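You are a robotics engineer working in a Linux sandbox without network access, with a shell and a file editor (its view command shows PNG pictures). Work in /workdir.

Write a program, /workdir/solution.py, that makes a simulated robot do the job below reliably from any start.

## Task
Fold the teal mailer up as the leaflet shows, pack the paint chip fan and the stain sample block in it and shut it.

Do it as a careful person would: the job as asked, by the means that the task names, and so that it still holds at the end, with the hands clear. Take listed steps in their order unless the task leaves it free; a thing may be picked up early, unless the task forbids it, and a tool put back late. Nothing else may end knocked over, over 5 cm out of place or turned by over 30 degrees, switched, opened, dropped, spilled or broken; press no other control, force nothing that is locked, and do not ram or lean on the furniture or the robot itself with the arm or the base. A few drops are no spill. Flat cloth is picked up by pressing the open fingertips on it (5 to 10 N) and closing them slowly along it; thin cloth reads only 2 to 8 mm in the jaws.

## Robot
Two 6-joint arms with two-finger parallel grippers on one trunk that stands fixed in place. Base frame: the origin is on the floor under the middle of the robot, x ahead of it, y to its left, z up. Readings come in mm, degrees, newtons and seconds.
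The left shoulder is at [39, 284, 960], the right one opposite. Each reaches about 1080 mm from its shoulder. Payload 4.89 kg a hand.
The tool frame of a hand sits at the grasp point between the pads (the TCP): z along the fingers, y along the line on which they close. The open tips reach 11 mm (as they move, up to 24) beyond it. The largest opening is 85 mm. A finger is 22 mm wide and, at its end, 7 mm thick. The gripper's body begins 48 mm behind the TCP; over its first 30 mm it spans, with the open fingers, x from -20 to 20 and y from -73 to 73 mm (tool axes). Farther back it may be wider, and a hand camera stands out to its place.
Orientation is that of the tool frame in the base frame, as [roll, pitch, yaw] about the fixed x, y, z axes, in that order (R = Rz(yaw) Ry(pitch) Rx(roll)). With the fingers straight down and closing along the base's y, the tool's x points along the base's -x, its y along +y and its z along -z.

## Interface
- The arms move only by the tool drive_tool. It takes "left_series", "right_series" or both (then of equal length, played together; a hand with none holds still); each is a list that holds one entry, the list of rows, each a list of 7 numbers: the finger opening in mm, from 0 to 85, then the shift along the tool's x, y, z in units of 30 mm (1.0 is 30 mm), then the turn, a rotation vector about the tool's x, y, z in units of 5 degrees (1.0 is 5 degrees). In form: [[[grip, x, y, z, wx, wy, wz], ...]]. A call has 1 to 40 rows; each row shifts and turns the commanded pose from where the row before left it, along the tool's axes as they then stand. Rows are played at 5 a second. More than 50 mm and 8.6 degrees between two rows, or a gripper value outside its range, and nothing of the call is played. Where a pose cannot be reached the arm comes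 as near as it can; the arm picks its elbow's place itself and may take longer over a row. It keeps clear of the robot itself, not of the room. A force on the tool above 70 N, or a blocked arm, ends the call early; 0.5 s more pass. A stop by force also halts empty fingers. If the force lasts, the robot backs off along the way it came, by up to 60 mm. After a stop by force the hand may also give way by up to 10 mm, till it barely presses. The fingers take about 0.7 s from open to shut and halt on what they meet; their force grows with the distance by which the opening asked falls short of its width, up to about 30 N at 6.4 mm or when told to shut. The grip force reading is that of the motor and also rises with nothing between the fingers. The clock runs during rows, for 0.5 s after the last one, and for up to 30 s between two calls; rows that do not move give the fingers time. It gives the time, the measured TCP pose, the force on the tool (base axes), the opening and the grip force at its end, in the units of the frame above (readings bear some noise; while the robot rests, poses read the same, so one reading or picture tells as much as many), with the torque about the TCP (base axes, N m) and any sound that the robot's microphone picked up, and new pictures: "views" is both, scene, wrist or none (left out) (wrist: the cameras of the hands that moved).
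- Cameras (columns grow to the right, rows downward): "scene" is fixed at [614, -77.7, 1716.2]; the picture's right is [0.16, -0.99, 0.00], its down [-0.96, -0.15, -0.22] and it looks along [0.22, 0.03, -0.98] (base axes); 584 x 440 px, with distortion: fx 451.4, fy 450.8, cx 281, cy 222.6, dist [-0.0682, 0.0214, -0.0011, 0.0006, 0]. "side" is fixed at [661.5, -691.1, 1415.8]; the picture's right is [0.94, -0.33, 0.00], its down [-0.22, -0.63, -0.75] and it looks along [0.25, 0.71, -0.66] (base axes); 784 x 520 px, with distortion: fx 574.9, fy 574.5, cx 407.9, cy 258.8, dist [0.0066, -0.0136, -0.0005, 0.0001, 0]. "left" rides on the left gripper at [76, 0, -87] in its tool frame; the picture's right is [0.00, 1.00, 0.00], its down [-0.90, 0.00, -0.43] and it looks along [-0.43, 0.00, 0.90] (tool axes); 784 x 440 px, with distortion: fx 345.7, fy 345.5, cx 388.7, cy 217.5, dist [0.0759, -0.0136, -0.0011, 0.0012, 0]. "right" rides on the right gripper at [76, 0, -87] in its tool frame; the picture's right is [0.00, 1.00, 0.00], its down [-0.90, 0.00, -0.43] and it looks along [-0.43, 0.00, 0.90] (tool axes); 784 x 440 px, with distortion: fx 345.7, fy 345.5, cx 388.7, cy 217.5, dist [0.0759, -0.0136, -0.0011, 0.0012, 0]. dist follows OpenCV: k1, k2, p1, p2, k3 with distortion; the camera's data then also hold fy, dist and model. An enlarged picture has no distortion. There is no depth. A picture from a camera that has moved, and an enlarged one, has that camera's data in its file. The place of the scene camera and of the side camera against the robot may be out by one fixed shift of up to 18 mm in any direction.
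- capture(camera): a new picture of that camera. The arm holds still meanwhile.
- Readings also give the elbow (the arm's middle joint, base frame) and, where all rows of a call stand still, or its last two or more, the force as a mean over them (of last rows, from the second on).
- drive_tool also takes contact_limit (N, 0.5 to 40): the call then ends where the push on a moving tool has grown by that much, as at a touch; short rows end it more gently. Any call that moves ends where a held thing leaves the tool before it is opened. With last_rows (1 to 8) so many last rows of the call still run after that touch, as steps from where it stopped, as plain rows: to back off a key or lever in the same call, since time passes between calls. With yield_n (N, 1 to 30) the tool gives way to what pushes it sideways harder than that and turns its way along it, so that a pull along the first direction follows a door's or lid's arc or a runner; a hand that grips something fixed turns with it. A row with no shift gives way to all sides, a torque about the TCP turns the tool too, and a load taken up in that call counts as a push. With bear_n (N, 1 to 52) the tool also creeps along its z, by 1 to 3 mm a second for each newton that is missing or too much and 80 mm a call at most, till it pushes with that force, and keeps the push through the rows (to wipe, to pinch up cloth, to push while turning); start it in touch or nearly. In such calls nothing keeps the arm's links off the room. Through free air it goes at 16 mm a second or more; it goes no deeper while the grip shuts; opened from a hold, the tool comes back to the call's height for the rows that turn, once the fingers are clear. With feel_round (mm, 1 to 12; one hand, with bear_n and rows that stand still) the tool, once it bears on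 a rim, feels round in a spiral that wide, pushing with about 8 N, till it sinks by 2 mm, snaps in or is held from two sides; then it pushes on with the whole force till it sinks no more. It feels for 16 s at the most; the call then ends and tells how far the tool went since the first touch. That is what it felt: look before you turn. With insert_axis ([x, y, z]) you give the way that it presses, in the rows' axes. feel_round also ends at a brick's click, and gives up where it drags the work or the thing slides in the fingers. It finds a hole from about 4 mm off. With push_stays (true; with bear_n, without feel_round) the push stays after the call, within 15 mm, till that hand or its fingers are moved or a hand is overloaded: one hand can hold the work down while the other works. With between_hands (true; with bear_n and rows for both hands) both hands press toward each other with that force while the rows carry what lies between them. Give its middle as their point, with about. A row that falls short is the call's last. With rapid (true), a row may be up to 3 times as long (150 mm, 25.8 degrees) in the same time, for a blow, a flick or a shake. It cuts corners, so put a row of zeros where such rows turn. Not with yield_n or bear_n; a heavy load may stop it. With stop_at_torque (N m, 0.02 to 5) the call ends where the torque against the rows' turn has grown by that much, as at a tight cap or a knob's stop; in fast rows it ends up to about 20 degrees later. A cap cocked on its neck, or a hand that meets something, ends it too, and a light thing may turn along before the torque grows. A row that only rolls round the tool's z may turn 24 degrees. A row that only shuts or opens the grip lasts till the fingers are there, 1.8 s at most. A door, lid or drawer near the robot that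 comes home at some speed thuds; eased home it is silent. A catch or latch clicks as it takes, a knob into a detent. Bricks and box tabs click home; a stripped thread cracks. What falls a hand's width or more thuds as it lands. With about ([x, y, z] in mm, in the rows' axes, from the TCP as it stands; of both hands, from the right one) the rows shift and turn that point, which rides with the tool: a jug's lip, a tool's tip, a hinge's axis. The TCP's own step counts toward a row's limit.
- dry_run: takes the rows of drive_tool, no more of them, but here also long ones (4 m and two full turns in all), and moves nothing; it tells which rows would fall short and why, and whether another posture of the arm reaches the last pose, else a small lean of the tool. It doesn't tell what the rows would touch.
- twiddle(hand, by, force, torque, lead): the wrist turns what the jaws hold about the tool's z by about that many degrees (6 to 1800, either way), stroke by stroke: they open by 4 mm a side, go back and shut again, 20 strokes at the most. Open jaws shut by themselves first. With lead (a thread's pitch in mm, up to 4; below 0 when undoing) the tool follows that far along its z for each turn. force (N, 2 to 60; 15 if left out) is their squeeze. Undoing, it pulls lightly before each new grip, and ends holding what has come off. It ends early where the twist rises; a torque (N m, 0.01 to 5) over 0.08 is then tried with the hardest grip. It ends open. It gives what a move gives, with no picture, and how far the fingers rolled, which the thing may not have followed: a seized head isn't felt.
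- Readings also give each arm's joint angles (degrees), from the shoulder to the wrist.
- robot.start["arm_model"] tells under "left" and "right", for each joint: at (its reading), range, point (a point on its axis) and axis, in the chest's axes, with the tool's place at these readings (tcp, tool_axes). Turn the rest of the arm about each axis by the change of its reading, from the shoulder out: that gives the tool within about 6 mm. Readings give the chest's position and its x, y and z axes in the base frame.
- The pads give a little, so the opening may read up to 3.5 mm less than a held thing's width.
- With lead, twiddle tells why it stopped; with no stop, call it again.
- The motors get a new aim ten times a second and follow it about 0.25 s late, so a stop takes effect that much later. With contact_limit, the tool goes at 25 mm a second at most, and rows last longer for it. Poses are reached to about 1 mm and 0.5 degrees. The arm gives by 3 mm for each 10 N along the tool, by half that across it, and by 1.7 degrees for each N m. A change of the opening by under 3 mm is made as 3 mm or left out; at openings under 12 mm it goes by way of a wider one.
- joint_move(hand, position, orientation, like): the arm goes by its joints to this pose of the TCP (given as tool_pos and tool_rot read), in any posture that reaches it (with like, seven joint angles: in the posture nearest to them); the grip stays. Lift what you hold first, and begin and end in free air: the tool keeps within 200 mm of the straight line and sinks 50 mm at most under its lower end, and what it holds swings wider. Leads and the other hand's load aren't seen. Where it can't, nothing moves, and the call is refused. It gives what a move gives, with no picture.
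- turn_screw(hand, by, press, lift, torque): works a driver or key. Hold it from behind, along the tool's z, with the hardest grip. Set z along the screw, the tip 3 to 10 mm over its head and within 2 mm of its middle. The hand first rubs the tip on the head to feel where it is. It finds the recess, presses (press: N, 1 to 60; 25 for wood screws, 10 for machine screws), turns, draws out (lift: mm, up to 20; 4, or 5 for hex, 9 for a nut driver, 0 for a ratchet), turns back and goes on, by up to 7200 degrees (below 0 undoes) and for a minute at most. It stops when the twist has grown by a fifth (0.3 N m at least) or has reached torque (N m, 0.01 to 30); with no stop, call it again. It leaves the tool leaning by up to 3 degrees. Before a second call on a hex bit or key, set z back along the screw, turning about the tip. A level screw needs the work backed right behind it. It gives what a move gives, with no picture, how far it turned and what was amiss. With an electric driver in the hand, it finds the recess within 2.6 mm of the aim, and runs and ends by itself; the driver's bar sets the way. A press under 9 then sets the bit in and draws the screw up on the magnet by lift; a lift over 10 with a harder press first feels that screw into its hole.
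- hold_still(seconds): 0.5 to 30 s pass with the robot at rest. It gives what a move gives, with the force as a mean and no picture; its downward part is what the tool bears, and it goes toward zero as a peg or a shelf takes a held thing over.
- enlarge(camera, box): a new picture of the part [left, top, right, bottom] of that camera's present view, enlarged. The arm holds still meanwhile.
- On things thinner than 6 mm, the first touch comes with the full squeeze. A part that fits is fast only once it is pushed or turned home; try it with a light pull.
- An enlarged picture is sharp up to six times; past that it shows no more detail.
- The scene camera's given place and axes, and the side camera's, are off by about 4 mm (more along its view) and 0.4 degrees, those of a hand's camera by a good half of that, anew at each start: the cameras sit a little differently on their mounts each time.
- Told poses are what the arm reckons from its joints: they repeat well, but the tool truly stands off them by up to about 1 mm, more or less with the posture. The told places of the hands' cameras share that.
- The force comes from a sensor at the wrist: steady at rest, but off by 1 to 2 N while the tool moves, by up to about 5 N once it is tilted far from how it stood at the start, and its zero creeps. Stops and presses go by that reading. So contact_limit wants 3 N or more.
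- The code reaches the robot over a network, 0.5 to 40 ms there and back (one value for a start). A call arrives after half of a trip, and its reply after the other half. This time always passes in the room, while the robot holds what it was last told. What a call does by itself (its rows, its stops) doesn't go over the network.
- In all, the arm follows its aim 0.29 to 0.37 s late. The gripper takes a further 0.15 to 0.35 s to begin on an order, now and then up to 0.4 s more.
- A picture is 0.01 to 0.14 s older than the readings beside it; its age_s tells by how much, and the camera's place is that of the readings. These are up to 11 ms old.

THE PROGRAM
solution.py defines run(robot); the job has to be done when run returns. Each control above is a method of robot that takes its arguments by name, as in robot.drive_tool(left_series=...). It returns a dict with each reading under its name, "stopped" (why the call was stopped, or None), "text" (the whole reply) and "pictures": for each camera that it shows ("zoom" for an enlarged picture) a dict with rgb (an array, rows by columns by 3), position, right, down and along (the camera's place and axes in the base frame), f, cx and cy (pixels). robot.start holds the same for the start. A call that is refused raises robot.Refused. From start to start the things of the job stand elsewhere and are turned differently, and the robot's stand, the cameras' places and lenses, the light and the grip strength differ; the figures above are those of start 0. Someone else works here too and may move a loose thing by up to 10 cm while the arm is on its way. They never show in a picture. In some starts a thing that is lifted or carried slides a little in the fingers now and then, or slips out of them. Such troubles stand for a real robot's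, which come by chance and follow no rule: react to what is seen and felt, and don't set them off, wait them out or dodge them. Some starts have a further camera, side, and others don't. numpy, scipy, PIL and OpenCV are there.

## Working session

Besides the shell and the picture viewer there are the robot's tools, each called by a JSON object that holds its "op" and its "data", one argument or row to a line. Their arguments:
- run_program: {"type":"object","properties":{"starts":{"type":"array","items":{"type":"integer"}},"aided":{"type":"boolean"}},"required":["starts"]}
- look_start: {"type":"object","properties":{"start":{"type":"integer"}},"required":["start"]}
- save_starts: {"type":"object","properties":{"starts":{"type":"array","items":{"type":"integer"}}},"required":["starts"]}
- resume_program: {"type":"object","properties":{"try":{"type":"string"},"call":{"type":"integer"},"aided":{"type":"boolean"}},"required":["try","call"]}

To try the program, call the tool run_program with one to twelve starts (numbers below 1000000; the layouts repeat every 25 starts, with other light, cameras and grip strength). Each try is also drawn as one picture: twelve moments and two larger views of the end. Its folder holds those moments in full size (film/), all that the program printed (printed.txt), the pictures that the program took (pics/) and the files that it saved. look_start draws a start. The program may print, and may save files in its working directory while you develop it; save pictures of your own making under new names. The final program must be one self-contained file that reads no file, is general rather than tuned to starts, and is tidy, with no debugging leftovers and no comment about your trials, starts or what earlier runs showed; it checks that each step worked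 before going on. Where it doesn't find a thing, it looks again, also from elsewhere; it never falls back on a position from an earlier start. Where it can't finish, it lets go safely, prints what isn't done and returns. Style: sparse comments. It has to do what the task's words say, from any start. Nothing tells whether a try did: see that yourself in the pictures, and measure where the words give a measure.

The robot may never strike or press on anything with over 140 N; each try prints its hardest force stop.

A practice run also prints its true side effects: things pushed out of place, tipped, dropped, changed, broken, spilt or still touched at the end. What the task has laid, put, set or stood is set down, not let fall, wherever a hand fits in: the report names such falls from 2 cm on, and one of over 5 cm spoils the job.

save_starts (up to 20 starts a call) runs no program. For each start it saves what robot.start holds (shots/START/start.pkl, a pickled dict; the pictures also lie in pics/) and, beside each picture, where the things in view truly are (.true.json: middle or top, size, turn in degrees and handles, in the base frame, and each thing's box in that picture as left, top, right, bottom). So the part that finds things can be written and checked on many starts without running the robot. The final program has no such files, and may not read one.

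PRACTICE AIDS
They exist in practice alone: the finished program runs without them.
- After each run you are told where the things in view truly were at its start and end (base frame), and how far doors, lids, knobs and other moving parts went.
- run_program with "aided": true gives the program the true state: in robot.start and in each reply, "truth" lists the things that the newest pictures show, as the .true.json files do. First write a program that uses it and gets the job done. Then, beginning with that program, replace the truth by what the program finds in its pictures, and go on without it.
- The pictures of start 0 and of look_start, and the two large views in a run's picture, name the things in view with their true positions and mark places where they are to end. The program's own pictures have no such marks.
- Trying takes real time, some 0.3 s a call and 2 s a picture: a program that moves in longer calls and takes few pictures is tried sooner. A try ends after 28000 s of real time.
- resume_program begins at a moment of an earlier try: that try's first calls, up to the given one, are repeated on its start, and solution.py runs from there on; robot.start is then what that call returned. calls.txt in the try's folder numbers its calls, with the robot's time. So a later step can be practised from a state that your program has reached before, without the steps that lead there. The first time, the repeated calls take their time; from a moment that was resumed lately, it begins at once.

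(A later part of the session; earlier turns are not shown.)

```bash
cd /workdir; ls; ls dev
```

```text
__pycache__
dev
pics
runs
shots
solution.py
start0
aided.py
c1.py
c2.py
c3.py
c4.py
c5.py
c6.py
c7.py
c8.py
check.py
core.py
e1.py
e2.py
e3.py
e4.py
e5.py
edge.py
geo.py
job.py
lib0.py
mk.sh
mont.py
poses.pkl
poses.py
rect.npy
sheet0.png
sheet1.png
sheet2.png
summ.py
tail.py
v.png
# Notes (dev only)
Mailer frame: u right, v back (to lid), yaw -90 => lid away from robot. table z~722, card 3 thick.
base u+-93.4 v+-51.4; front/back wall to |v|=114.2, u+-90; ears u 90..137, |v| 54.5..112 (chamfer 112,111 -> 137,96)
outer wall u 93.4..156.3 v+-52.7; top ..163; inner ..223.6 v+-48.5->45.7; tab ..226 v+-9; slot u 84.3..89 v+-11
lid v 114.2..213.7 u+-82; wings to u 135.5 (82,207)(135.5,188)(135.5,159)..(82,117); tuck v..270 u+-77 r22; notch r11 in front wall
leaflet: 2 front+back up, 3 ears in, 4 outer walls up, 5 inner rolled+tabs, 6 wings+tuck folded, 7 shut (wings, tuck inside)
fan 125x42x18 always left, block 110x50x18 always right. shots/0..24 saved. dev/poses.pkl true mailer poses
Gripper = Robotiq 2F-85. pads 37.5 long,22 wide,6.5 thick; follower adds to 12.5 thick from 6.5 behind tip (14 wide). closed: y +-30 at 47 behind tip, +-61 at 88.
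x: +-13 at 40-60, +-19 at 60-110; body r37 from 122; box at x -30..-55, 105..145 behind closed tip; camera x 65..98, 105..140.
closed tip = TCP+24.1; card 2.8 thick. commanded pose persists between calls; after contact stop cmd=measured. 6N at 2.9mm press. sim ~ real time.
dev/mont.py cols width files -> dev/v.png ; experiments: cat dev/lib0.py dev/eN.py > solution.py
Plain press >~10N relaxes by itself to 2N after the call (cmd pose changes!) -> use bear_n+push_stays. mu finger~1, table~0.4
true yaws: 0 -125.8; 1 -119.5; 2 -72.1; 3 -147.5; 4 -68.4; 5 113.9; 6 114.2; 7 152; 8 -59.6; 9 -73.1; 10 -134.2; 11 -89.2; 12 -55.2; 13 -101.3; 14 -65; 15 22.1; 16 -120.6; 17 -53.7; 18 -29.7; 19 -76.2; 20 -53.2; 21 131.2; 22 -51.6; 23 -9.2; 24 -106.1
```

```bash
cd /workdir; cat dev/core.py
```

```text
from collections import namedtuple

import cv2
import numpy as np
from scipy.spatial.transform import Rotation

X, Y, Z = np.eye(3)
HAND = {1: "right", -1: "left"}
CARD = 2.8
Pose = namedtuple("Pose", "p R w")


class Trouble(Exception):
    pass


def unit(v):
    v = np.asarray(v, float)
    return v / np.linalg.norm(v)


def rot(axis, degrees):
    return Rotation.from_rotvec(unit(axis) * np.radians(degrees)).as_matrix()


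def span(a, b, step):
    return np.linspace(a, b, int(np.ceil(abs(b - a) / step)) + 1)


# ---------------------------------------------------------------- the mailer
# Mailer frame: x to its right, y towards the lid, z up from the bench; mm.

def make_panels():
    """name: (parent, point on the crease, axis of the fold, outline on the flat blank)"""
    def both(half):
        return half + [(-x, y) for x, y in half[::-1]]

    panels = {
        "base": (None, None, None, both([(93.4, -51.4), (93.4, 51.4)])),
        "front": ("base", (0, -51.4), -X, both([(90, -114.2), (90, -51.4)])),
        "back": ("base", (0, 51.4), X, both([(90, 51.4), (90, 114.2)])),
        "lid": ("back", (0, 114.2), X, both([(82, 114.2), (82, 213.7)])),
        "tuck": ("lid", (0, 213.7), X,
                 both([(77, 213.7), (77, 248), (75.3, 256.4), (70.6, 263.6), (63.4, 268.3), (55, 270)])),
    }
    ear = [(90, 54.5), (133.5, 54.5), (137, 58), (137, 96), (112, 110.5), (90, 112)]
    sides = {
        "front_ear": ("front", 90, [(x, -y) for x, y in ear]),
        "back_ear": ("back", 90, ear),
        "wing": ("lid", 82, [(82, 117), (92, 118.5), (105, 125), (120, 138.5), (135.5, 159), (135.5, 188), (82, 207)]),
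        "outer": ("base", 93.4, [(93.4, -52.7), (156.3, -52.7), (156.3, 52.7), (93.4, 52.7)]),
        "top": ("outer", 156.3, [(156.3, -48.7), (163, -48.7), (163, 48.7), (156.3, 48.7)]),
        "inner": ("top", 163, [(163, -48.5), (223.6, -45.7), (223.6, 45.7), (163, 48.5)]),
    }
    for s in (1, -1):
        for name, (parent, x, outline) in sides.items():
            parent = (parent, s) if parent in sides else parent
            panels[name, s] = (parent, (s * x, 0), -s * Y, [(s * x, y) for x, y in outline])
    return {k: (*v[:3], np.array(v[3], float)) for k, v in panels.items()}


PANELS = make_panels()


def panel_frames(angles):
    """Rotation and shift that carry each panel from the flat blank to its folded place."""
    frames = {}
    for name, (parent, point, axis, _) in PANELS.items():
        if parent is None:
            frames[name] = np.eye(3), np.zeros(3)
            continue
        R, t = frames[parent]
        turn = cv2.Rodrigues(axis * np.radians(angles.get(name, 0.0)))[0]
        hinge = np.array([*point, CARD / 2])
        frames[name] = R @ turn, t + R @ (hinge - turn @ hinge)
    return frames


def inside(outline, points):
    edge = np.roll(outline, -1, 0) - outline
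    d = points[:, None, :2] - outline
    side = edge[:, 0] * d[..., 1] - edge[:, 1] * d[..., 0]
    return (side >= 0).all(1) | (side <= 0).all(1)


# ---------------------------------------------------------------- hand poses

def reach(width):
    """How far the fingertips stand beyond the TCP at this opening."""
    return 24.1 + 0.97 * (np.sqrt(57.15 ** 2 - (width / 2 - 5.6) ** 2) - 56.88)


def aim(wrist, camera=-Y):
    """Tool axes with the wrist in the one direction from the tips and the camera towards the other."""
    z = -unit(wrist)
    x = unit(camera - z * (z @ camera))
    return np.stack([x, np.cross(z, x), z], 1)


def lean(right=0.0, back=0.0):
    return unit([np.tan(np.radians(right)), np.tan(np.radians(back)), 1])


def tips_at(point, R, width=0.0):
    return Pose(np.asarray(point, float) - R[:, 2] * reach(width), R, width)


def finger_points(width):
    """Points on the edges of both fingers, in tool axes from the middle between the tips."""
    pad = [(x, y, -z) for x in (-11, 11) for y in (0, 6.5) for z in range(0, 38, 2)]
    back = [(x, 12.5, -z) for x in (-7, 7) for z in range(7, 42, 2)]
    end = [(x, y, 0) for x in range(-11, 12, 2) for y in (0, 3, 6.5)]
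    one = np.array(pad + back + end) + [0, width / 2, 0]
    return np.vstack([one, one * [1, -1, 1]])


def standing(x, y, z, R, width=0.0):
    """Fingers whose lowest point is at height z."""
    return tips_at([x, y, z - (finger_points(width) @ R[2]).min()], R, width)


def against(panel, at, angles, R, gap=0.0):
    """Shut fingers touching the outer face of a panel near the place `at` of the flat blank."""
    F, t = panel_frames(angles)[panel]
    points = finger_points(0) @ R.T @ F + [*at, 0]
    depth = points[inside(PANELS[panel][3], points), 2].max()
    return tips_at(F @ [*at, -depth - gap] + t, R)


def astride(panel, at, angles, wrist, camera, width):
    """Jaws on both faces of a panel; the directions are those of the flat blank."""
    F, t = panel_frames(angles)[panel]
    return Pose(F @ ([*at, CARD / 2] + unit(wrist) * reach(CARD)) + t, F @ aim(wrist, camera), width)


def shifted(pose, by, width=None):
    return Pose(pose.p + np.asarray(by, float), pose.R, pose.w if width is None else width)


def drawn_back(pose, by, width=None):
    return shifted(pose, -pose.R[:, 2] * by, width)


class Place:
    """A level frame on the bench."""

    def __init__(self, origin, yaw):
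        self.origin, self.yaw, self.R = np.array(origin, float), float(yaw), rot(Z, yaw)

    def point(self, p):
        return self.origin + np.asarray(p, float) @ self.R.T

    def local(self, p):
        return (np.asarray(p, float) - self.origin) @ self.R

    def pose(self, pose):
        return Pose(self.point(pose.p), self.R @ pose.R, pose.w)


# ---------------------------------------------------------------- the arms

class Arms:
    def __init__(self, robot):
        self.robot, self.reply, self.sounds = robot, robot.start, ""
        self.goal = {s: self.measured(s) for s in HAND}

    def read(self, s, name):
        return np.array(self.reply[f"{HAND[s]}_{name}"], float)

    def measured(self, s):
        R = Rotation.from_euler("xyz", self.read(s, "tool_rot"), degrees=True).as_matrix()
        return Pose(self.read(s, "tool_pos"), R, float(np.clip(self.read(s, "width"), 0, 85)))

    def force(self, s):
        return self.read(s, "mean force" if f"{HAND[s]}_mean force" in self.reply else "ft_force")

    def rows(self, paths, step, turn):
        rows, poses = {s: [] for s in paths}, {s: [self.goal[s]] for s in paths}
        for i in range(max(map(len, paths.values()))):
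            legs = {}
            for s, path in paths.items():
                a, b = poses[s][-1], path[min(i, len(path) - 1)]
                legs[s] = a, b, Rotation.from_matrix(a.R.T @ b.R).as_rotvec(degrees=True)
            n = max(int(max(np.linalg.norm(b.p - a.p) / step, np.linalg.norm(v) / turn) - 1e-6) + 1
                    for a, b, v in legs.values())
            for s, (a, b, v) in legs.items():
                shift, dR = (b.p - a.p) / n, Rotation.from_rotvec(v / n, degrees=True).as_matrix()
                for k in range(1, n + 1):
                    last = poses[s][-1]
                    width = b.w if abs(b.w - a.w) < 1e-6 or k == n else a.w + (b.w - a.w) * k / n
                    rows[s].append([float(x) for x in (width, *(last.R.T @ shift / 30), *(v / n / 5))])
                    poses[s].append(Pose(last.p + shift, last.R @ dR, width))
        return rows, poses

    def move(self, paths, step=40.0, turn=8.0, loose=0, **options):
        """Drive one or both hands through their poses; tells whether a touch ended the move."""
        rows, poses = self.rows(paths, step, turn)
        for first in range(0, len(next(iter(rows.values()))), 40):
            series = {f"{HAND[s]}_series": [rows[s][first:first + 40]] for s in paths}
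            self.reply = self.robot.drive_tool(**series, **options)
            stopped = self.reply["stopped"]
            self.sounds += "".join(line for line in self.reply["text"].splitlines() if line.startswith("heard"))
            for s in paths:
                self.goal[s] = poses[s][:first + 41][-1]
                if stopped or "bear_n" in options:
                    self.goal[s] = self.measured(s)._replace(w=self.goal[s].w)
            if stopped and "as much as was asked" in stopped:
                return True
            if stopped and loose and "left the tool" in stopped:
                return self.move({s: path[-1:] for s, path in paths.items()}, step, turn, loose - 1, **options)
            if stopped:
                raise Trouble(stopped)
        return False

    def heard(self, sound):
        """Whether this sound came since the last asking."""
        sounds, self.sounds = self.sounds, ""
        return sound in sounds

    def sync(self, *hands):
        """In free air the commanded pose is the measured one."""
        for s in hands:
            self.goal[s] = self.measured(s)._replace(w=self.goal[s].w)

    def settle(self, s, rows=2, **options):
        return self.move({s: [self.goal[s]] * rows}, **options)
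```

```bash
cd /workdir; cat dev/poses.py; cat dev/job.py; cat dev/aided.py; cat dev/mk.sh
```

```text
# ---------------------------------------------------------------- grips and pushes, in the mailer frame

def in_corner(corner, R, gap):
    """Shut fingers on the bench in the nook between an ear and a side wall."""
    points = finger_points(0) @ R.T
    floor = points[:, 2].min()
    low = points[points[:, 2] < floor + 2.3, :2] * corner
    x, y = (np.array([137, 52.7]) + gap - low.min(0)) * corner
    return tips_at([x, y, -floor], R)


def on_base(x, y, right, back, camera=-Y):
    return standing(x, y, CARD, aim(lean(right, back), camera))


def on_wing(s, back, lid, wing, width):
    angles = {"back": back, "lid": lid, ("wing", s): wing}
    return astride(("wing", s), (s * 89, 131), angles, rot(Z, 30 * s) @ X * s, -Y, width)


def under_front(s, fold, gap=0.0):
    """A shut finger on the outside of the front wall, near its overhanging end."""
    tilt = np.radians(np.interp(fold, [0, 45, 130], [63, 64, 50]))
    R = aim(Z * np.cos(tilt) + rot(Z, s * 38) @ -Y * np.sin(tilt), Z)
    return against("front", (s * 74, -103), {"front": fold}, R, gap)


def on_front(x, fold, camera, width):
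    return astride("front", (x, -84), {"front": fold}, -Y, camera, width)


def on_back_end(s, fold, width):
    return astride("back", (s * 76, 77), {"back": fold}, rot(Z, 30 * s) @ X * s, Y, width)


def at_ear(wall, s, fold, bend, gap=0.0):
    out = 1 if wall == "back" else -1
    if wall == "back":
        R = aim(lean(s * np.interp(bend, [120, 170], [52, 56]), np.interp(bend, [-10, 30, 120, 170], [15, 0, -8, -24])))
    else:
        R = aim(lean(s * 42, np.interp(bend, [-30, 0, 90, 170], [-24, -14, -4, 14])))
    return against((wall + "_ear", s), (s * 123, out * 70), {wall: fold, (wall + "_ear", s): bend}, R, gap)


def side_angles(s, total):
    return {("outer", s): min(total, 90), ("top", s): np.clip(total - 90, 0, 90), ("inner", s): max(total - 180, 0)}


def under_side(s, fold, gap=0.0):
    """A shut finger on the outside of the outer wall, from below the overhang until it stands."""
    tilt = np.radians(np.interp(fold, [0, 45, 90], [63, 66, 50]))
    swing = np.interp(fold, [20, 80], [1, 0])
    R = aim(Z * np.cos(tilt) + rot(Z, -s * 70 * swing) @ X * s * np.sin(tilt), -Y - Z * swing)
    return against(("outer", s), (s * 141, -37), side_angles(s, fold), R, gap)


def across_side(s, inner, outer, z):
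    """Upright jaws across a side wall, their pads at the two distances from the mailer's middle."""
    return tips_at([s * (inner + outer) / 2, -8, z], aim(Z), outer - inner)


def round_corner(s, inner, turn, low):
    """Open jaws: one fingertip at `inner`, the other at height `low` against the outside of the front corner."""
    way = rot(Z, -turn) @ X
    edge = inner + np.outer(np.linspace(-11, 11, 12), np.cross(Z, way))
    steps = np.arange(0, 85, 0.25)
    swept = edge + steps[:, None, None] * way
    within = ((swept[..., 0] < 94.8) & (swept[..., 1] > -52.8)).any(1)
    across = (way * steps[within].max() + Z * (low - inner[2])) * [s, 1, 1]
    camera = np.cross(way, Z) * [s, 1, 1]
    wrist = Z - unit(across) * unit(across)[2]
    return tips_at(np.multiply(inner, [s, 1, 1]) + across / 2, aim(wrist, camera), np.linalg.norm(across))


BACK_FOLD = [(a, np.interp(a, [60, 146], [0, -52]), np.interp(a, [0, 50], [30, 0])) for a in span(0, 146, 7)]
BACK_EASE = [(a, np.interp(a, [80, 146], [-25, -52]), 0) for a in span(140, 80, 8)]
ROLL = [((113, 4, 95), 102, 53), ((88, 4, 92), 86, 53), ((68, 2, 84), 66, 53), ((52, -2, 75), 50, 52),
               ((46, -8, 62), 42, 48), ((46, -20, 46), 25, 42), ((52, -16, 38), 0, 38), ((62, -10, 30), 0, 30)]


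# ---------------------------------------------------------------- the job

class Job:
    def __init__(self, robot):
        self.robot, self.arms = robot, Arms(robot)
        self.bench, self.edge, self.box = 722.0, None, None

    def go(self, paths, **options):
        """Move along poses given in the mailer's frame."""
        return self.arms.move({s: [self.box.pose(p) for p in path] for s, path in paths.items()}, **options)

    def grip(self, s, width):
        self.arms.move({s: [self.arms.goal[s]._replace(w=width)]})
        self.arms.settle(s)
        return self.arms.measured(s).w

    def aloft(self, pose):
        return shifted(pose, Z * max(self.bench + 275 - pose.p[2], 0))

    def fly(self, targets):
        """Up, across and down to poses in the base frame, above all that stands on the bench."""
        self.arms.move({s: [self.aloft(self.arms.goal[s]), self.aloft(pose), pose] for s, pose in targets.items()}, step=48, turn=8.4)

    def arrive(self, s, pose):
        self.fly({s: self.box.pose(pose)})

    def rise(self, *hands):
        self.arms.move({s: [self.aloft(self.arms.goal[s])] for s in hands})

    def park(self, *hands):
        self.fly({s: Pose(np.array([self.edge - 20, -400 * s, self.bench + 275]), aim(Z, -X), self.arms.goal[s].w) for s in hands})
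        self.arms.sync(*hands)

    def touch_down(self, s, depth):
        """Sink until the fingers touch; gives how far they went."""
        start = self.arms.goal[s]
        self.arms.settle(s)
        if not self.arms.move({s: [shifted(start, -Z * depth)]}, step=2, contact_limit=4):
            raise Trouble("found nothing under the fingers")
        return start.p[2] - self.arms.goal[s].p[2]

    def hold_down(self, s, pose, force=38):
        self.arrive(s, shifted(pose, Z * 9))
        self.touch_down(s, 17)
        held = self.arms.goal[s]
        towards = unit([60 - held.p[0], -420 * s - held.p[1], 0])
        self.arms.settle(s, 8, bear_n=force, push_stays=True,
                         insert_axis=[float(x) for x in held.R.T @ unit(0.15 * towards - Z)])

    def lay_sideways(self):
        """Cage the blank between two fingertips and slide it until one side overhangs the bench's edge."""
        box = self.box
        yaw = 180 * round(box.yaw / 180)
        m = self.near = -1 if yaw % 360 == 0 else 1
        way = 1 if yaw >= box.yaw else -1
        camera = -Y * np.sign(rot(Z, (box.yaw + yaw) / 2)[0, 1] or 1)
        pulled = Place([min(box.origin[0], self.edge + 130), *box.origin[1:]], box.yaw)
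        last = Place([self.edge + 50, 0, self.bench], yaw)

        def finger(s, place, gap, height):
            corner = np.array([-m * way * s, m * s])
            to_arm = np.array([60, -420 * s, self.bench]) - place.point([*(corner * [146, 62]), 0])
            tilt = np.radians(np.clip((np.linalg.norm(to_arm) - 895) / 4, 0, 25))
            R = aim(Z + unit(to_arm) @ place.R * np.tan(tilt), camera)
            return shifted(place.pose(in_corner(corner, R, gap)), Z * height)

        self.fly({s: finger(s, box, 10, 8) for s in HAND})
        floor = {s: 8 - self.touch_down(s, 16) for s in HAND if self.arms.goal[s].p[0] > self.edge + 18}
        level = {s: floor.get(s, min(floor.values())) - 0.8 for s in HAND}
        self.arms.move({s: [finger(s, box, 10, level[s]), finger(s, box, 1.2, level[s])] for s in HAND}, step=4)
        places = [pulled] + [Place(pulled.origin + f * (last.origin - pulled.origin), box.yaw + f * (yaw - box.yaw))
                             for f in np.linspace(0, 1, 13)]
        self.arms.move({s: [finger(s, place, 1.2, level[s]) for place in places] for s in HAND}, step=14, turn=5)
        self.arms.move({s: [finger(s, last, 1.2, level[s]), finger(s, last, 8, 2), finger(s, last, 8, 120)] for s in HAND})
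        self.box = last

    def pinch(self, s):
        width = self.grip(s, 0)
        self.log(f"pinch {width}")

    def let_up(self, s):
        held = self.arms.goal[s]
        self.arms.move({s: [shifted(held, Z * 26), drawn_back(shifted(held, Z * 26), 110)]}, step=20)
        self.arms.sync(s)

    def fold_back(self):
        m = self.near
        self.hold_down(-m, on_base(0, -12, 0, -40))
        self.arrive(m, shifted(on_wing(m, 0, 0, 50, 60), [m * 80, 40, 70]))
        self.go({m: [shifted(on_wing(m, 0, 0, 40, 60), [m * 55, 30, 6]), on_wing(m, *BACK_FOLD[0], 60)]}, step=20)
        self.pinch(m)
        for part in (BACK_FOLD[:9], BACK_FOLD[9:], BACK_EASE):
            self.go({m: [on_wing(m, *angles, 0) for angles in part]}, step=10, turn=6)
            self.log(f"back {part[-1][0]}")
        self.grip(m, 36)
        self.go({m: [drawn_back(on_wing(m, *BACK_EASE[-1], 36), 75)]}, step=20)
        self.let_up(-m)
        self.park(m, -m)
        self.log("rest")

    def fold_front(self):
        m = self.near
        self.hold_down(m, on_base(0, 18, 0, 4))
        start = under_front(m, -8, 3)
        self.arrive(-m, drawn_back(start, 45))
        for a, b in ((-8, 50), (50, 134)):
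            self.go({-m: [under_front(m, fold) for fold in span(a, b, 6)]}, step=10, turn=6)
            self.log(f"front {b}")
        self.go({-m: [under_front(m, fold) for fold in span(125, 60, 12)] + [drawn_back(under_front(m, 55), 50)]}, step=14)
        self.rise(-m)
        self.let_up(m)
        self.park(m, -m)
        self.log("rest")

    def turn_lid_away(self):
        s, m = -self.near, self.near
        grasp = on_front(m * 30, 78, X * m, 50)
        self.arrive(s, drawn_back(grasp, 45))
        self.go({s: [grasp]}, step=15)
        self.pinch(s)
        start, target = self.box, Place([self.edge + 16, 0, self.bench], -90)
        turn = (target.yaw - start.yaw + 180) % 360 - 180
        places = [Place(start.origin + f * (target.origin - start.origin), start.yaw + f * turn) for f in np.linspace(0, 1, 13)]
        upright = on_front(m * 30, 88, X * m, 0)
        self.arms.move({s: [place.pose(upright) for place in places]}, step=15, turn=6)
        self.box = target
        self.grip(s, 36)
        self.rise(s)
        self.park(s)
        self.log("turned")

    def fold_ear(self, wall, s, fold, most):
        start = at_ear(wall, s, fold, -12, 14)
        self.arrive(s, drawn_back(start, 65))
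        self.go({s: [start]}, step=25)
        for a, b in ((-12, 30), (30, most)):
            self.go({s: [at_ear(wall, s, np.interp(e, [-12, 20], [fold, 90]), e) for e in span(a, b, 10)]}, step=9)
            self.log(f"{wall} ear {b}")
        clear = at_ear(wall, s, 90, 55)
        self.go({s: [at_ear(wall, s, 90, e) for e in span(most - 15, 55, 20)] + [drawn_back(clear, 70)]}, step=14)
        self.log("rest")

    def lift_side(self, s):
        start = under_side(s, -6, 3)
        self.arrive(s, drawn_back(start, 50))
        for a, b in ((-6, 30), (30, 60), (60, 92)):
            self.go({s: [under_side(s, t) for t in span(a, b, 6)]}, step=9, turn=5)
            self.log(f"side {b}")
        self.go({s: [under_side(s, t) for t in span(80, 32, 12)] + [drawn_back(under_side(s, 28), 60)]}, step=15)
        self.rise(s)
        self.log("rest")

    def take_back(self, s, fold):
        entry = on_back_end(s, fold, 45)
        self.arrive(s, drawn_back(entry, 90))
        self.go({s: [entry]}, step=15)
        self.pinch(s)

    def take_side(self, s):
        self.arrive(s, across_side(s, 74, 106, 75))
        self.go({s: [across_side(s, 74, 106, 27), across_side(s, 85.3, 94.8, 27)._replace(w=32)]}, step=15)
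        self.pinch(s)

    def roll_side(self, s, holder=None):
        first = round_corner(s, *ROLL[0])

        def before(*by):
            return shifted(first, np.multiply(by, [s, 1, 1]))

        self.arrive(s, before(135, -32, -38))
        self.go({s: [before(95, -32, -34), before(40, -32, -10), before(3, -32, 0)]}, step=10)
        self.log("raised")
        self.go({s: [first], **({-s: [holder]} if holder else {})}, step=5, turn=4)
        self.log("upright")
        for stages in (ROLL[1:4], ROLL[4:6], ROLL[6:]):
            self.go({s: [round_corner(s, *stage) for stage in stages]}, step=6, turn=5, loose=3)
            self.log(f"roll {stages[-1][0]}")
        for _ in range(6):
            self.go({s: [across_side(s, 83, 95.5, 24)._replace(w=0)]}, step=4, loose=3)
            self.arms.settle(s, 3, loose=3)
            self.log(f"squeezed {self.arms.measured(s).w}")
            if self.arms.heard("click"):
                break
            self.go({s: [across_side(s, 64, 95.5, 24)]}, step=6, loose=3)
            self.arms.settle(s, 2, loose=3)
        self.go({s: [across_side(s, 76, 104, 24)]})
        self.arms.settle(s)
        self.go({s: [across_side(s, 76, 104, 90), across_side(s, 89, 89, 85), across_side(s, 89, 89, 72)]}, step=20)
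        self.log("clicked")
        self.arms.settle(s)
        self.go({s: [across_side(s, 89, 89, 58)]}, step=2, contact_limit=12)
        self.log(f"pressed {self.box.local(self.arms.measured(s).p)[2] - 24.1:.1f}")
        self.rise(s)
        self.log("off")

    def fold_side(self, s, first):
        self.hold_down(-s, on_base(-s * 10, 8, -s * 3, -4))
        self.fold_ear("front", s, 78 if first else 86, 140 if first else 172)
        self.fold_ear("back", s, 72 if first else 84, 140 if first else 172)
        self.lift_side(s)
        self.let_up(-s)
        self.look()
        if first:
            self.take_back(-s, 62)
            self.roll_side(s, on_back_end(-s, 90, 0))
            self.grip(-s, 36)
            self.go({-s: [drawn_back(on_back_end(-s, 90, 36), 80)]}, step=20)
        else:
            self.take_side(-s)
            self.roll_side(s)
            self.grip(-s, 28)
        self.rise(-s)
        self.park(s, -s)
        self.log("side done")


from PIL import Image
np.set_printoptions(suppress=True,precision=1,linewidth=200)
SH={'front wall':'F','back wall':'B','lid':'L','tuck flap':'T','left lid wing':'lW','right lid wing':'rW','left front ear':'lFE','right front ear':'rFE','left back ear':'lBE','right back ear':'rBE','left outer wall':'lO','right outer wall':'rO','left wall top':'lT','right wall top':'rT','left inner wall':'lI','right inner wall':'rI'}
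class Spy:
    def __init__(s,robot): s.r=robot; s.start=robot.start; s.Refused=robot.Refused; s.n=0; s.T={}; s.take(robot.start); s.cams=dict(robot.start.get('pictures') or {}); s.clock=0
    def take(s,r):
        if r.get('truth'): s.T={t['name']:t for t in r['truth']}
        s.clock=r.get('clock',getattr(s,'clock',0))
    def __getattr__(s,k):
        f=getattr(s.r,k)
        def g(**kw):
            r=f(**kw); s.n+=1; s.take(r); s.cams.update(r.get('pictures') or {})
            if 'heard' in r['text'] or 'sound' in r['text'].lower(): print(' ',[l for l in r['text'].split('\n') if 'heard' in l or 'sound' in l.lower()])
            return r
        return g
class Dev(Job):
    def __init__(s,robot,edge):
        super().__init__(Spy(robot)); s.edge=edge; s.bench=721.8; s.watch=''
        for h in HAND:
            if s.arms.goal[h].w<5: s.arms.goal[h]=s.arms.goal[h]._replace(w=0.0)
        if 'teal mailer' not in s.robot.T: s.robot.capture(camera='scene')
        s.look()
    def look(s):
        T=s.robot.T; m=T['teal mailer']; yaw=m['yaw']; est=[]
        for n,d in(('left outer wall',90),('right outer wall',-90),('front wall',0),('back wall',180)):
            t=T.get('teal mailer '+n)
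            if t: est.append((np.degrees(np.arctan2(t['axis'][1],t['axis'][0]))-yaw+45)%90-45)
        s.box=Place([*m['centre'][:2],s.bench],yaw+(np.mean(est) if est else 0))
    def log(s,tag=""):
        o=f'[{s.robot.n} t{s.robot.clock:.0f}] {tag}'
        for h in HAND:
            P=s.arms.measured(h)
            if P.p[2]<s.bench+250: o+=f'|{HAND[h][0]}{(s.arms.force(h)@s.box.R).round().astype(int)}'
        m=s.robot.T.get('teal mailer')
        if m: o+=f'|box {s.box.local(m["centre"]).round().astype(int)} {(m["yaw"]-s.box.yaw+180)%360-180:.0f} t{m["tilt"]} '+' '.join(f'{SH[n[12:]]}={t["now"]:.0f}' for n,t in sorted(s.robot.T.items()) if 'now' in t and (abs(t['now'])>3.5 or SH[n[12:]][-1] in s.watch))
        print(o)
    def snap(s,name,cam='scene',P=(0,0,50),rad=170):
        c=s.robot.capture(camera=cam)['pictures'][cam]; d=s.box.point(P)-c['position']; z=d@c['along']; x=d@c['right']/z*c['f']+c['cx']; y=d@c['down']/z*c['f']+c['cy']; r=rad/z*c['f']
        H,W=c['rgb'].shape[:2]
        q=s.robot.enlarge(camera=cam,box=[int(max(0,x-r*W/H)),int(max(0,y-r)),int(min(W,x+r*W/H)),int(min(H,y+r))])
        Image.fromarray(q['pictures']['zoom']['rgb']).save(name+'.png')
def run(robot):
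    j=Dev(robot,EDGE)
    try: script(j)
    except Trouble as e: print('TROUBLE',str(e)[:300]); j.log()
#!/bin/bash
# usage: mk.sh EDGE 'script body'
cd /workdir; cat dev/core.py dev/poses.py dev/job.py dev/aided.py > solution.py
printf 'EDGE=%s\ndef script(j):\n' "$1" >> solution.py; echo "$2" | sed 's/^/    /' >> solution.py; python3 -m py_compile solution.py
```

```bash
cd /workdir; ls runs | tail -8; ls runs/025_start23 runs/025_start23/film; cat dev/check.py; cat dev/c7.py | head -60
```

```text
018_start23
019_start23
020_start23
021_start23
022_start23
023_start23
024_start23
025_start23
runs/025_start23:
a.png
b.png
c.png
calls.txt
film
film.png
pics
printed.txt
solution.py

runs/025_start23/film:
00_0s.png
01_24s.png
02_44s.png
03_71s.png
04_98s.png
05_120s.png
06_145s.png
07_186s.png
08_233s.png
09_274s.png
10_327s.png
11_367s.png
"""Offline clearance checker: exec'd after the program's code; replaces Arms.move."""
import pickle
from PIL import Image, ImageDraw
AM=pickle.load(open('/workdir/shots/13/start.pkl','rb'))['arm_model']
def obox(c,h,R=np.eye(3)): return (np.array(c,float),np.array(h,float),R)
def link(a,b,hx,ht):
    a=np.array([0,*a]);b=np.array([0,*b]);d=unit(b-a)
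    return obox((a+b)/2,[hx,ht,np.linalg.norm(b-a)/2+ht*.7],np.stack([X,np.cross(d,X),d],1))
def hand_boxes(w):
    t=reach(w);h=w/2;B=[]
    yd=np.interp(w,[0,40,85],[55.7,61,62]);zd=np.interp(w,[0,40,85],[-64.5,-74,-88])
    for s in(1,-1):
        B+=[('tip',obox([0,s*(h+3.25),t-18.75],[11,3.25,18.75])),('tip',obox([0,s*(h+9.5),t-24],[7,3,17.5])),
            ('knuckle',obox([0,s*(h+14),t-48],[13,13,6])),('knuckle',link((s*(h+24),t-51),(s*yd,zd),17,5.5)),('knuckle',link((s*(h+7.6),t-47),(s*13,-79),19,6))]
    B+=[('body',obox([0,0,-74],[17,34,25])),('body',obox([0,0,-150],[37,26,53])),('body',obox([0,0,-150],[26,37,53])),('backbox',obox([-43,0,-101],[12.5,16,21])),('cam',obox([80,0,-99],[15,15,15],rot(Y,-25))),('cam',obox([52,0,-113],[20,6,6],rot(Y,-25)))]
    return B
def sdf(b,P):
    q=abs((P-b[0])@b[2])-b[1]; return np.linalg.norm(np.maximum(q,0),axis=1)+np.minimum(q.max(1),0)
CO=np.array([(a,b,c) for a in(-1,1) for b in(-1,1) for c in(-1,1)])
GR=np.array([(a,b,c) for a in(-1,0,1) for b in(-1,0,1) for c in(-1,-.5,0,.5,1)])
def world_boxes(P): return [(n,(P.p+P.R@b[0],b[1],P.R@b[2])) for n,b in hand_boxes(P.w)]
def fk(s,q):
    m=AM[HAND[s]];R=np.eye(3);t=np.zeros(3);pts=[];ax=[]
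    for i in(0,1,3,4,5,6):
        p=np.array(m['point'][i]);a=np.array(m['axis'][i]);pts.append(R@p+t);ax.append(R@a)
        r=cv2.Rodrigues(unit(a)*np.radians(q[len(pts)-1]-m['at'][i]))[0];t=t+R@(p-r@p);R=R@r
    o=np.array([0,0,960.])
    return R@m['tcp']+t+o,R@np.array(m['tool_axes']).T,np.array(pts)+o,np.array(ax)
def ik(s,P,q):
    q=np.array(q,float)
    for it in range(40):
        p,R,pts,ax=fk(s,q);e=np.r_[P.p-p,200*Rotation.from_matrix(P.R@R.T).as_rotvec()]
        if np.linalg.norm(e)<.3:break
        J=np.vstack([np.cross(ax,p-pts).T,200*ax.T]);d=np.degrees(J.T@np.linalg.solve(J@J.T+25*np.eye(6),e));q+=d*min(1,15/abs(d).max())
    return q,np.linalg.norm(e),pts
def arm_spheres(pts,ax1):
    el,w1,w2,w3=pts[2],pts[3],pts[4],pts[5]
    return np.array([a+(b-a)*f for a,b in((el,w1),(w1,w2),(w2,w3)) for f in np.linspace(0,1,8)])
def samples(o):
    e=np.roll(o,-1,0);P=[a+(b-a)*f for a,b in zip(o,e) for f in np.arange(0,1,3/max(3,np.linalg.norm(b-a)))]
    g=np.mgrid[o[:,0].min():o[:,0].max():6,o[:,1].min():o[:,1].max():6].reshape(2,-1).T
    P=np.vstack([P,g[inside(o,g)]]);return np.c_[P,np.full(len(P),1.4)]
SAMP={k:samples(v[3]) for k,v in PANELS.items()}
def nm(k): return k if isinstance(k,str) else k[0]+'+-'[k[1]<0]
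class Check:
    def __init__(s,place,edge): s.place=place;s.edge=edge;s.angles={};s.q={k:[AM[HAND[k]]['at'][i] for i in(0,1,3,4,5,6)] for k in HAND};s.shots=[];s.pre=(np.eye(3),np.zeros(3))
    def one(s,poses,angles):
        out={};F=panel_frames(angles);pre=angles.get('pre',(np.eye(3),np.zeros(3)))
        pts={k:s.place.point((SAMP[k]@F[k][0].T+F[k][1])@pre[0].T+pre[1]) for k in PANELS};allp=np.vstack(list(pts.values()));own=sum([[k]*len(v) for k,v in pts.items()],[])
        WB={h:world_boxes(P) for h,P in poses.items()};S={}
        def put(k,v): out[k]=min(out.get(k,1e9),v)
        for h,P in poses.items():
            L=HAND[h][0].upper()
            s.q[h],e,jp=ik(h,P,s.q[h]);S[h]=arm_spheres(jp,None);q=s.q[h]
            for n,lim in dict(j6=175-abs(q[5]),j5=min(q[4]-12,168-q[4]),j4=min(q[3]+66,273-q[3]),j3=min(q[2]-15,164-q[2]),j2=112-q[1]).items(): put(f'{L} {n}',lim)
            if e>1: put(f'{L} reach',-e)
            put(f'{L} arm/table',min([p[2]-722-55 for p in S[h] if p[0]>s.edge-55]+[99]))
            for n,b in WB[h]:
                d=sdf(b,allp)-1.4
                for i in np.nonzero(d<8)[0]: put(f'{L} {n}/{nm(own[i])}',d[i])
                c=b[0]+(GR*b[1])@b[2].T;dx=s.edge-c[:,0];dz=c[:,2]-722
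                put(f'{L} {n}/table',np.where((dx>0)&(dz>0),np.hypot(dx,dz),np.maximum(dx,dz)).min())
            allh=np.vstack([S[h]+55*X]+[b[0]+(CO*b[1])@b[2].T for n,b in WB[h]]);allh=allh[allh[:,2]<722+330]
            if len(allh): put(f'{L} leaflet',(s.edge+390+0.35*np.minimum(allh[:,2]-722,266)-allh[:,0]).min())
        for a,b in((1,-1),(-1,1)):
            c=np.vstack([x[0]+(GR*x[1])@x[2].T for n,x in WB[a]])
            for n,x in WB[b]: put('hands',sdf(x,c).min());put('arms',sdf(x,S[a]).min()-50)
        put('arms',np.linalg.norm(S[1][:,None]-S[-1],axis=2).min()-100)
        return out,(F,pre,WB)
    def goto(s,h,P):
        a=Pose(np.array([s.edge-20,-300*h,900.]),aim(Z,-X),0);s.q[h]=ik(h,a,[AM[HAND[h]]['at'][i] for i in(0,1,3,4,5,6)])[0]
        r=Rotation.from_matrix(a.R.T@P.R).as_rotvec()
        for f in np.linspace(0,1,10): s.q[h]=ik(h,Pose(a.p+(P.p-a.p)*f,a.R@Rotation.from_rotvec(r*f).as_matrix(),0),s.q[h])[0]
    def loc(s,tag,seq,fresh=True):
        park={h:Pose(np.array([s.edge-20,-400*h,950.]),aim(Z,-X),0) for h in HAND}
        seq=[({**park,**{h:s.place.pose(P) for h,P in p.items()}},a) for p,a in seq]
        if fresh:
            for h,P in seq[0][0].items(): s.goto(h,P)
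        s.run(tag,seq)
    def run(s,tag,seq):
        worst={}
        for i,(poses,angles) in enumerate(seq):
            o,sc=s.one(poses,angles)
            for k,v in o.items():
                if v<worst.get(k,(1e9,))[0]:worst[k]=(v,i)
        lim=lambda k: 25 if k in('hands','arms') or 'leaflet' in k else 8 if ' j' in k else 4
        print(f'{tag}[{len(seq)}]:',', '.join(f'{k} {v:.0f}@{i}' for k,(v,i) in worst.items() if v<lim(k)))
        s.shots.append((tag,sc,s.place))
    def draw(s,which=None,views=((60,25),(5,10))):
        shots=[x for i,x in enumerate(s.shots) if which is None or i in which or x[0] in which];n=len(shots)*len(views);cols=min(n,4)
        im=Image.new('RGB',(400*cols,330*((n+cols-1)//cols)),'white');k=0
        for tag,(F,pre,WB),place in shots:
            polys=[((np.c_[v[3],np.full(len(v[3]),1.4)]@F[key][0].T+F[key][1])@pre[0].T+pre[1],(40,160,160)) for key,v in PANELS.items()]
            for h in WB:
                for nme,b in WB[h]:
                    c=place.local(b[0]+(CO*b[1])@b[2].T)
                    polys+=[(c[list(f)],(200,90,90) if h>0 else(110,110,210)) for f in((0,1,3,2),(4,5,7,6),(0,1,5,4),(2,3,7,6),(0,2,6,4),(1,3,7,5))]
            for az,el in views:
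                V=rot(X,el)@rot(Z,-az);t=Image.new('RGBA',(400,330),'white');d=ImageDraw.Draw(t)
                for P,col in sorted(polys,key=lambda x:-(x[0]@V.T)[:,1].mean()):
                    Q=P@V.T;d.polygon([(200+.8*x,265-.8*z) for x,y,z in Q],fill=col,outline='black')
                d.text((3,3),tag,fill='black');im.paste(t,(400*(k%cols),330*(k//cols)));k+=1
        im.save('/workdir/dev/v.png')
exec(open('/workdir/dev/core.py').read());exec(open('/workdir/dev/poses.py').read()); exec(open('/workdir/dev/check.py').read())
import itertools
def clear(P,angles,skip=('base',)):
    F=panel_frames(angles);pts=np.vstack([SAMP[k]@F[k][0].T+F[k][1] for k in PANELS if k not in skip])
    return min((sdf(b,pts)-1.4).min() for n,b in world_boxes(P))
def hands(P,Q):
    A,B=world_boxes(P),world_boxes(Q);o=1e9
    for a,b in((A,B),(B,A)):
        c=np.vstack([x[0]+(GR*x[1])@x[2].T for n,x in a]);o=min(o,min(sdf(x,c).min() for n,x in b))
    return o
if __name__=='__main__':
    s=1;A={'front':89,'back':88,'lid':-15,**side_angles(-s,270),('front_ear',-s):90,('back_ear',-s):90,**side_angles(s,170)}
    res=[]
    for x,y,r,b,c in itertools.product((5,15,25),(4,10),(15,22,30),(-10,-5,0),(35,55,90,125)):
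        H=on_base(-x,y,-r,b,rot(Z,-c)@-Y)
        k=clear(H,A)
        if k>2: res.append((round(k,1),round(hands(H,across_side(s,*PLAIN_ROLL[6]))),x,y,r,b,c))
    for r in sorted(res)[::-1][:14]: print(r)
```

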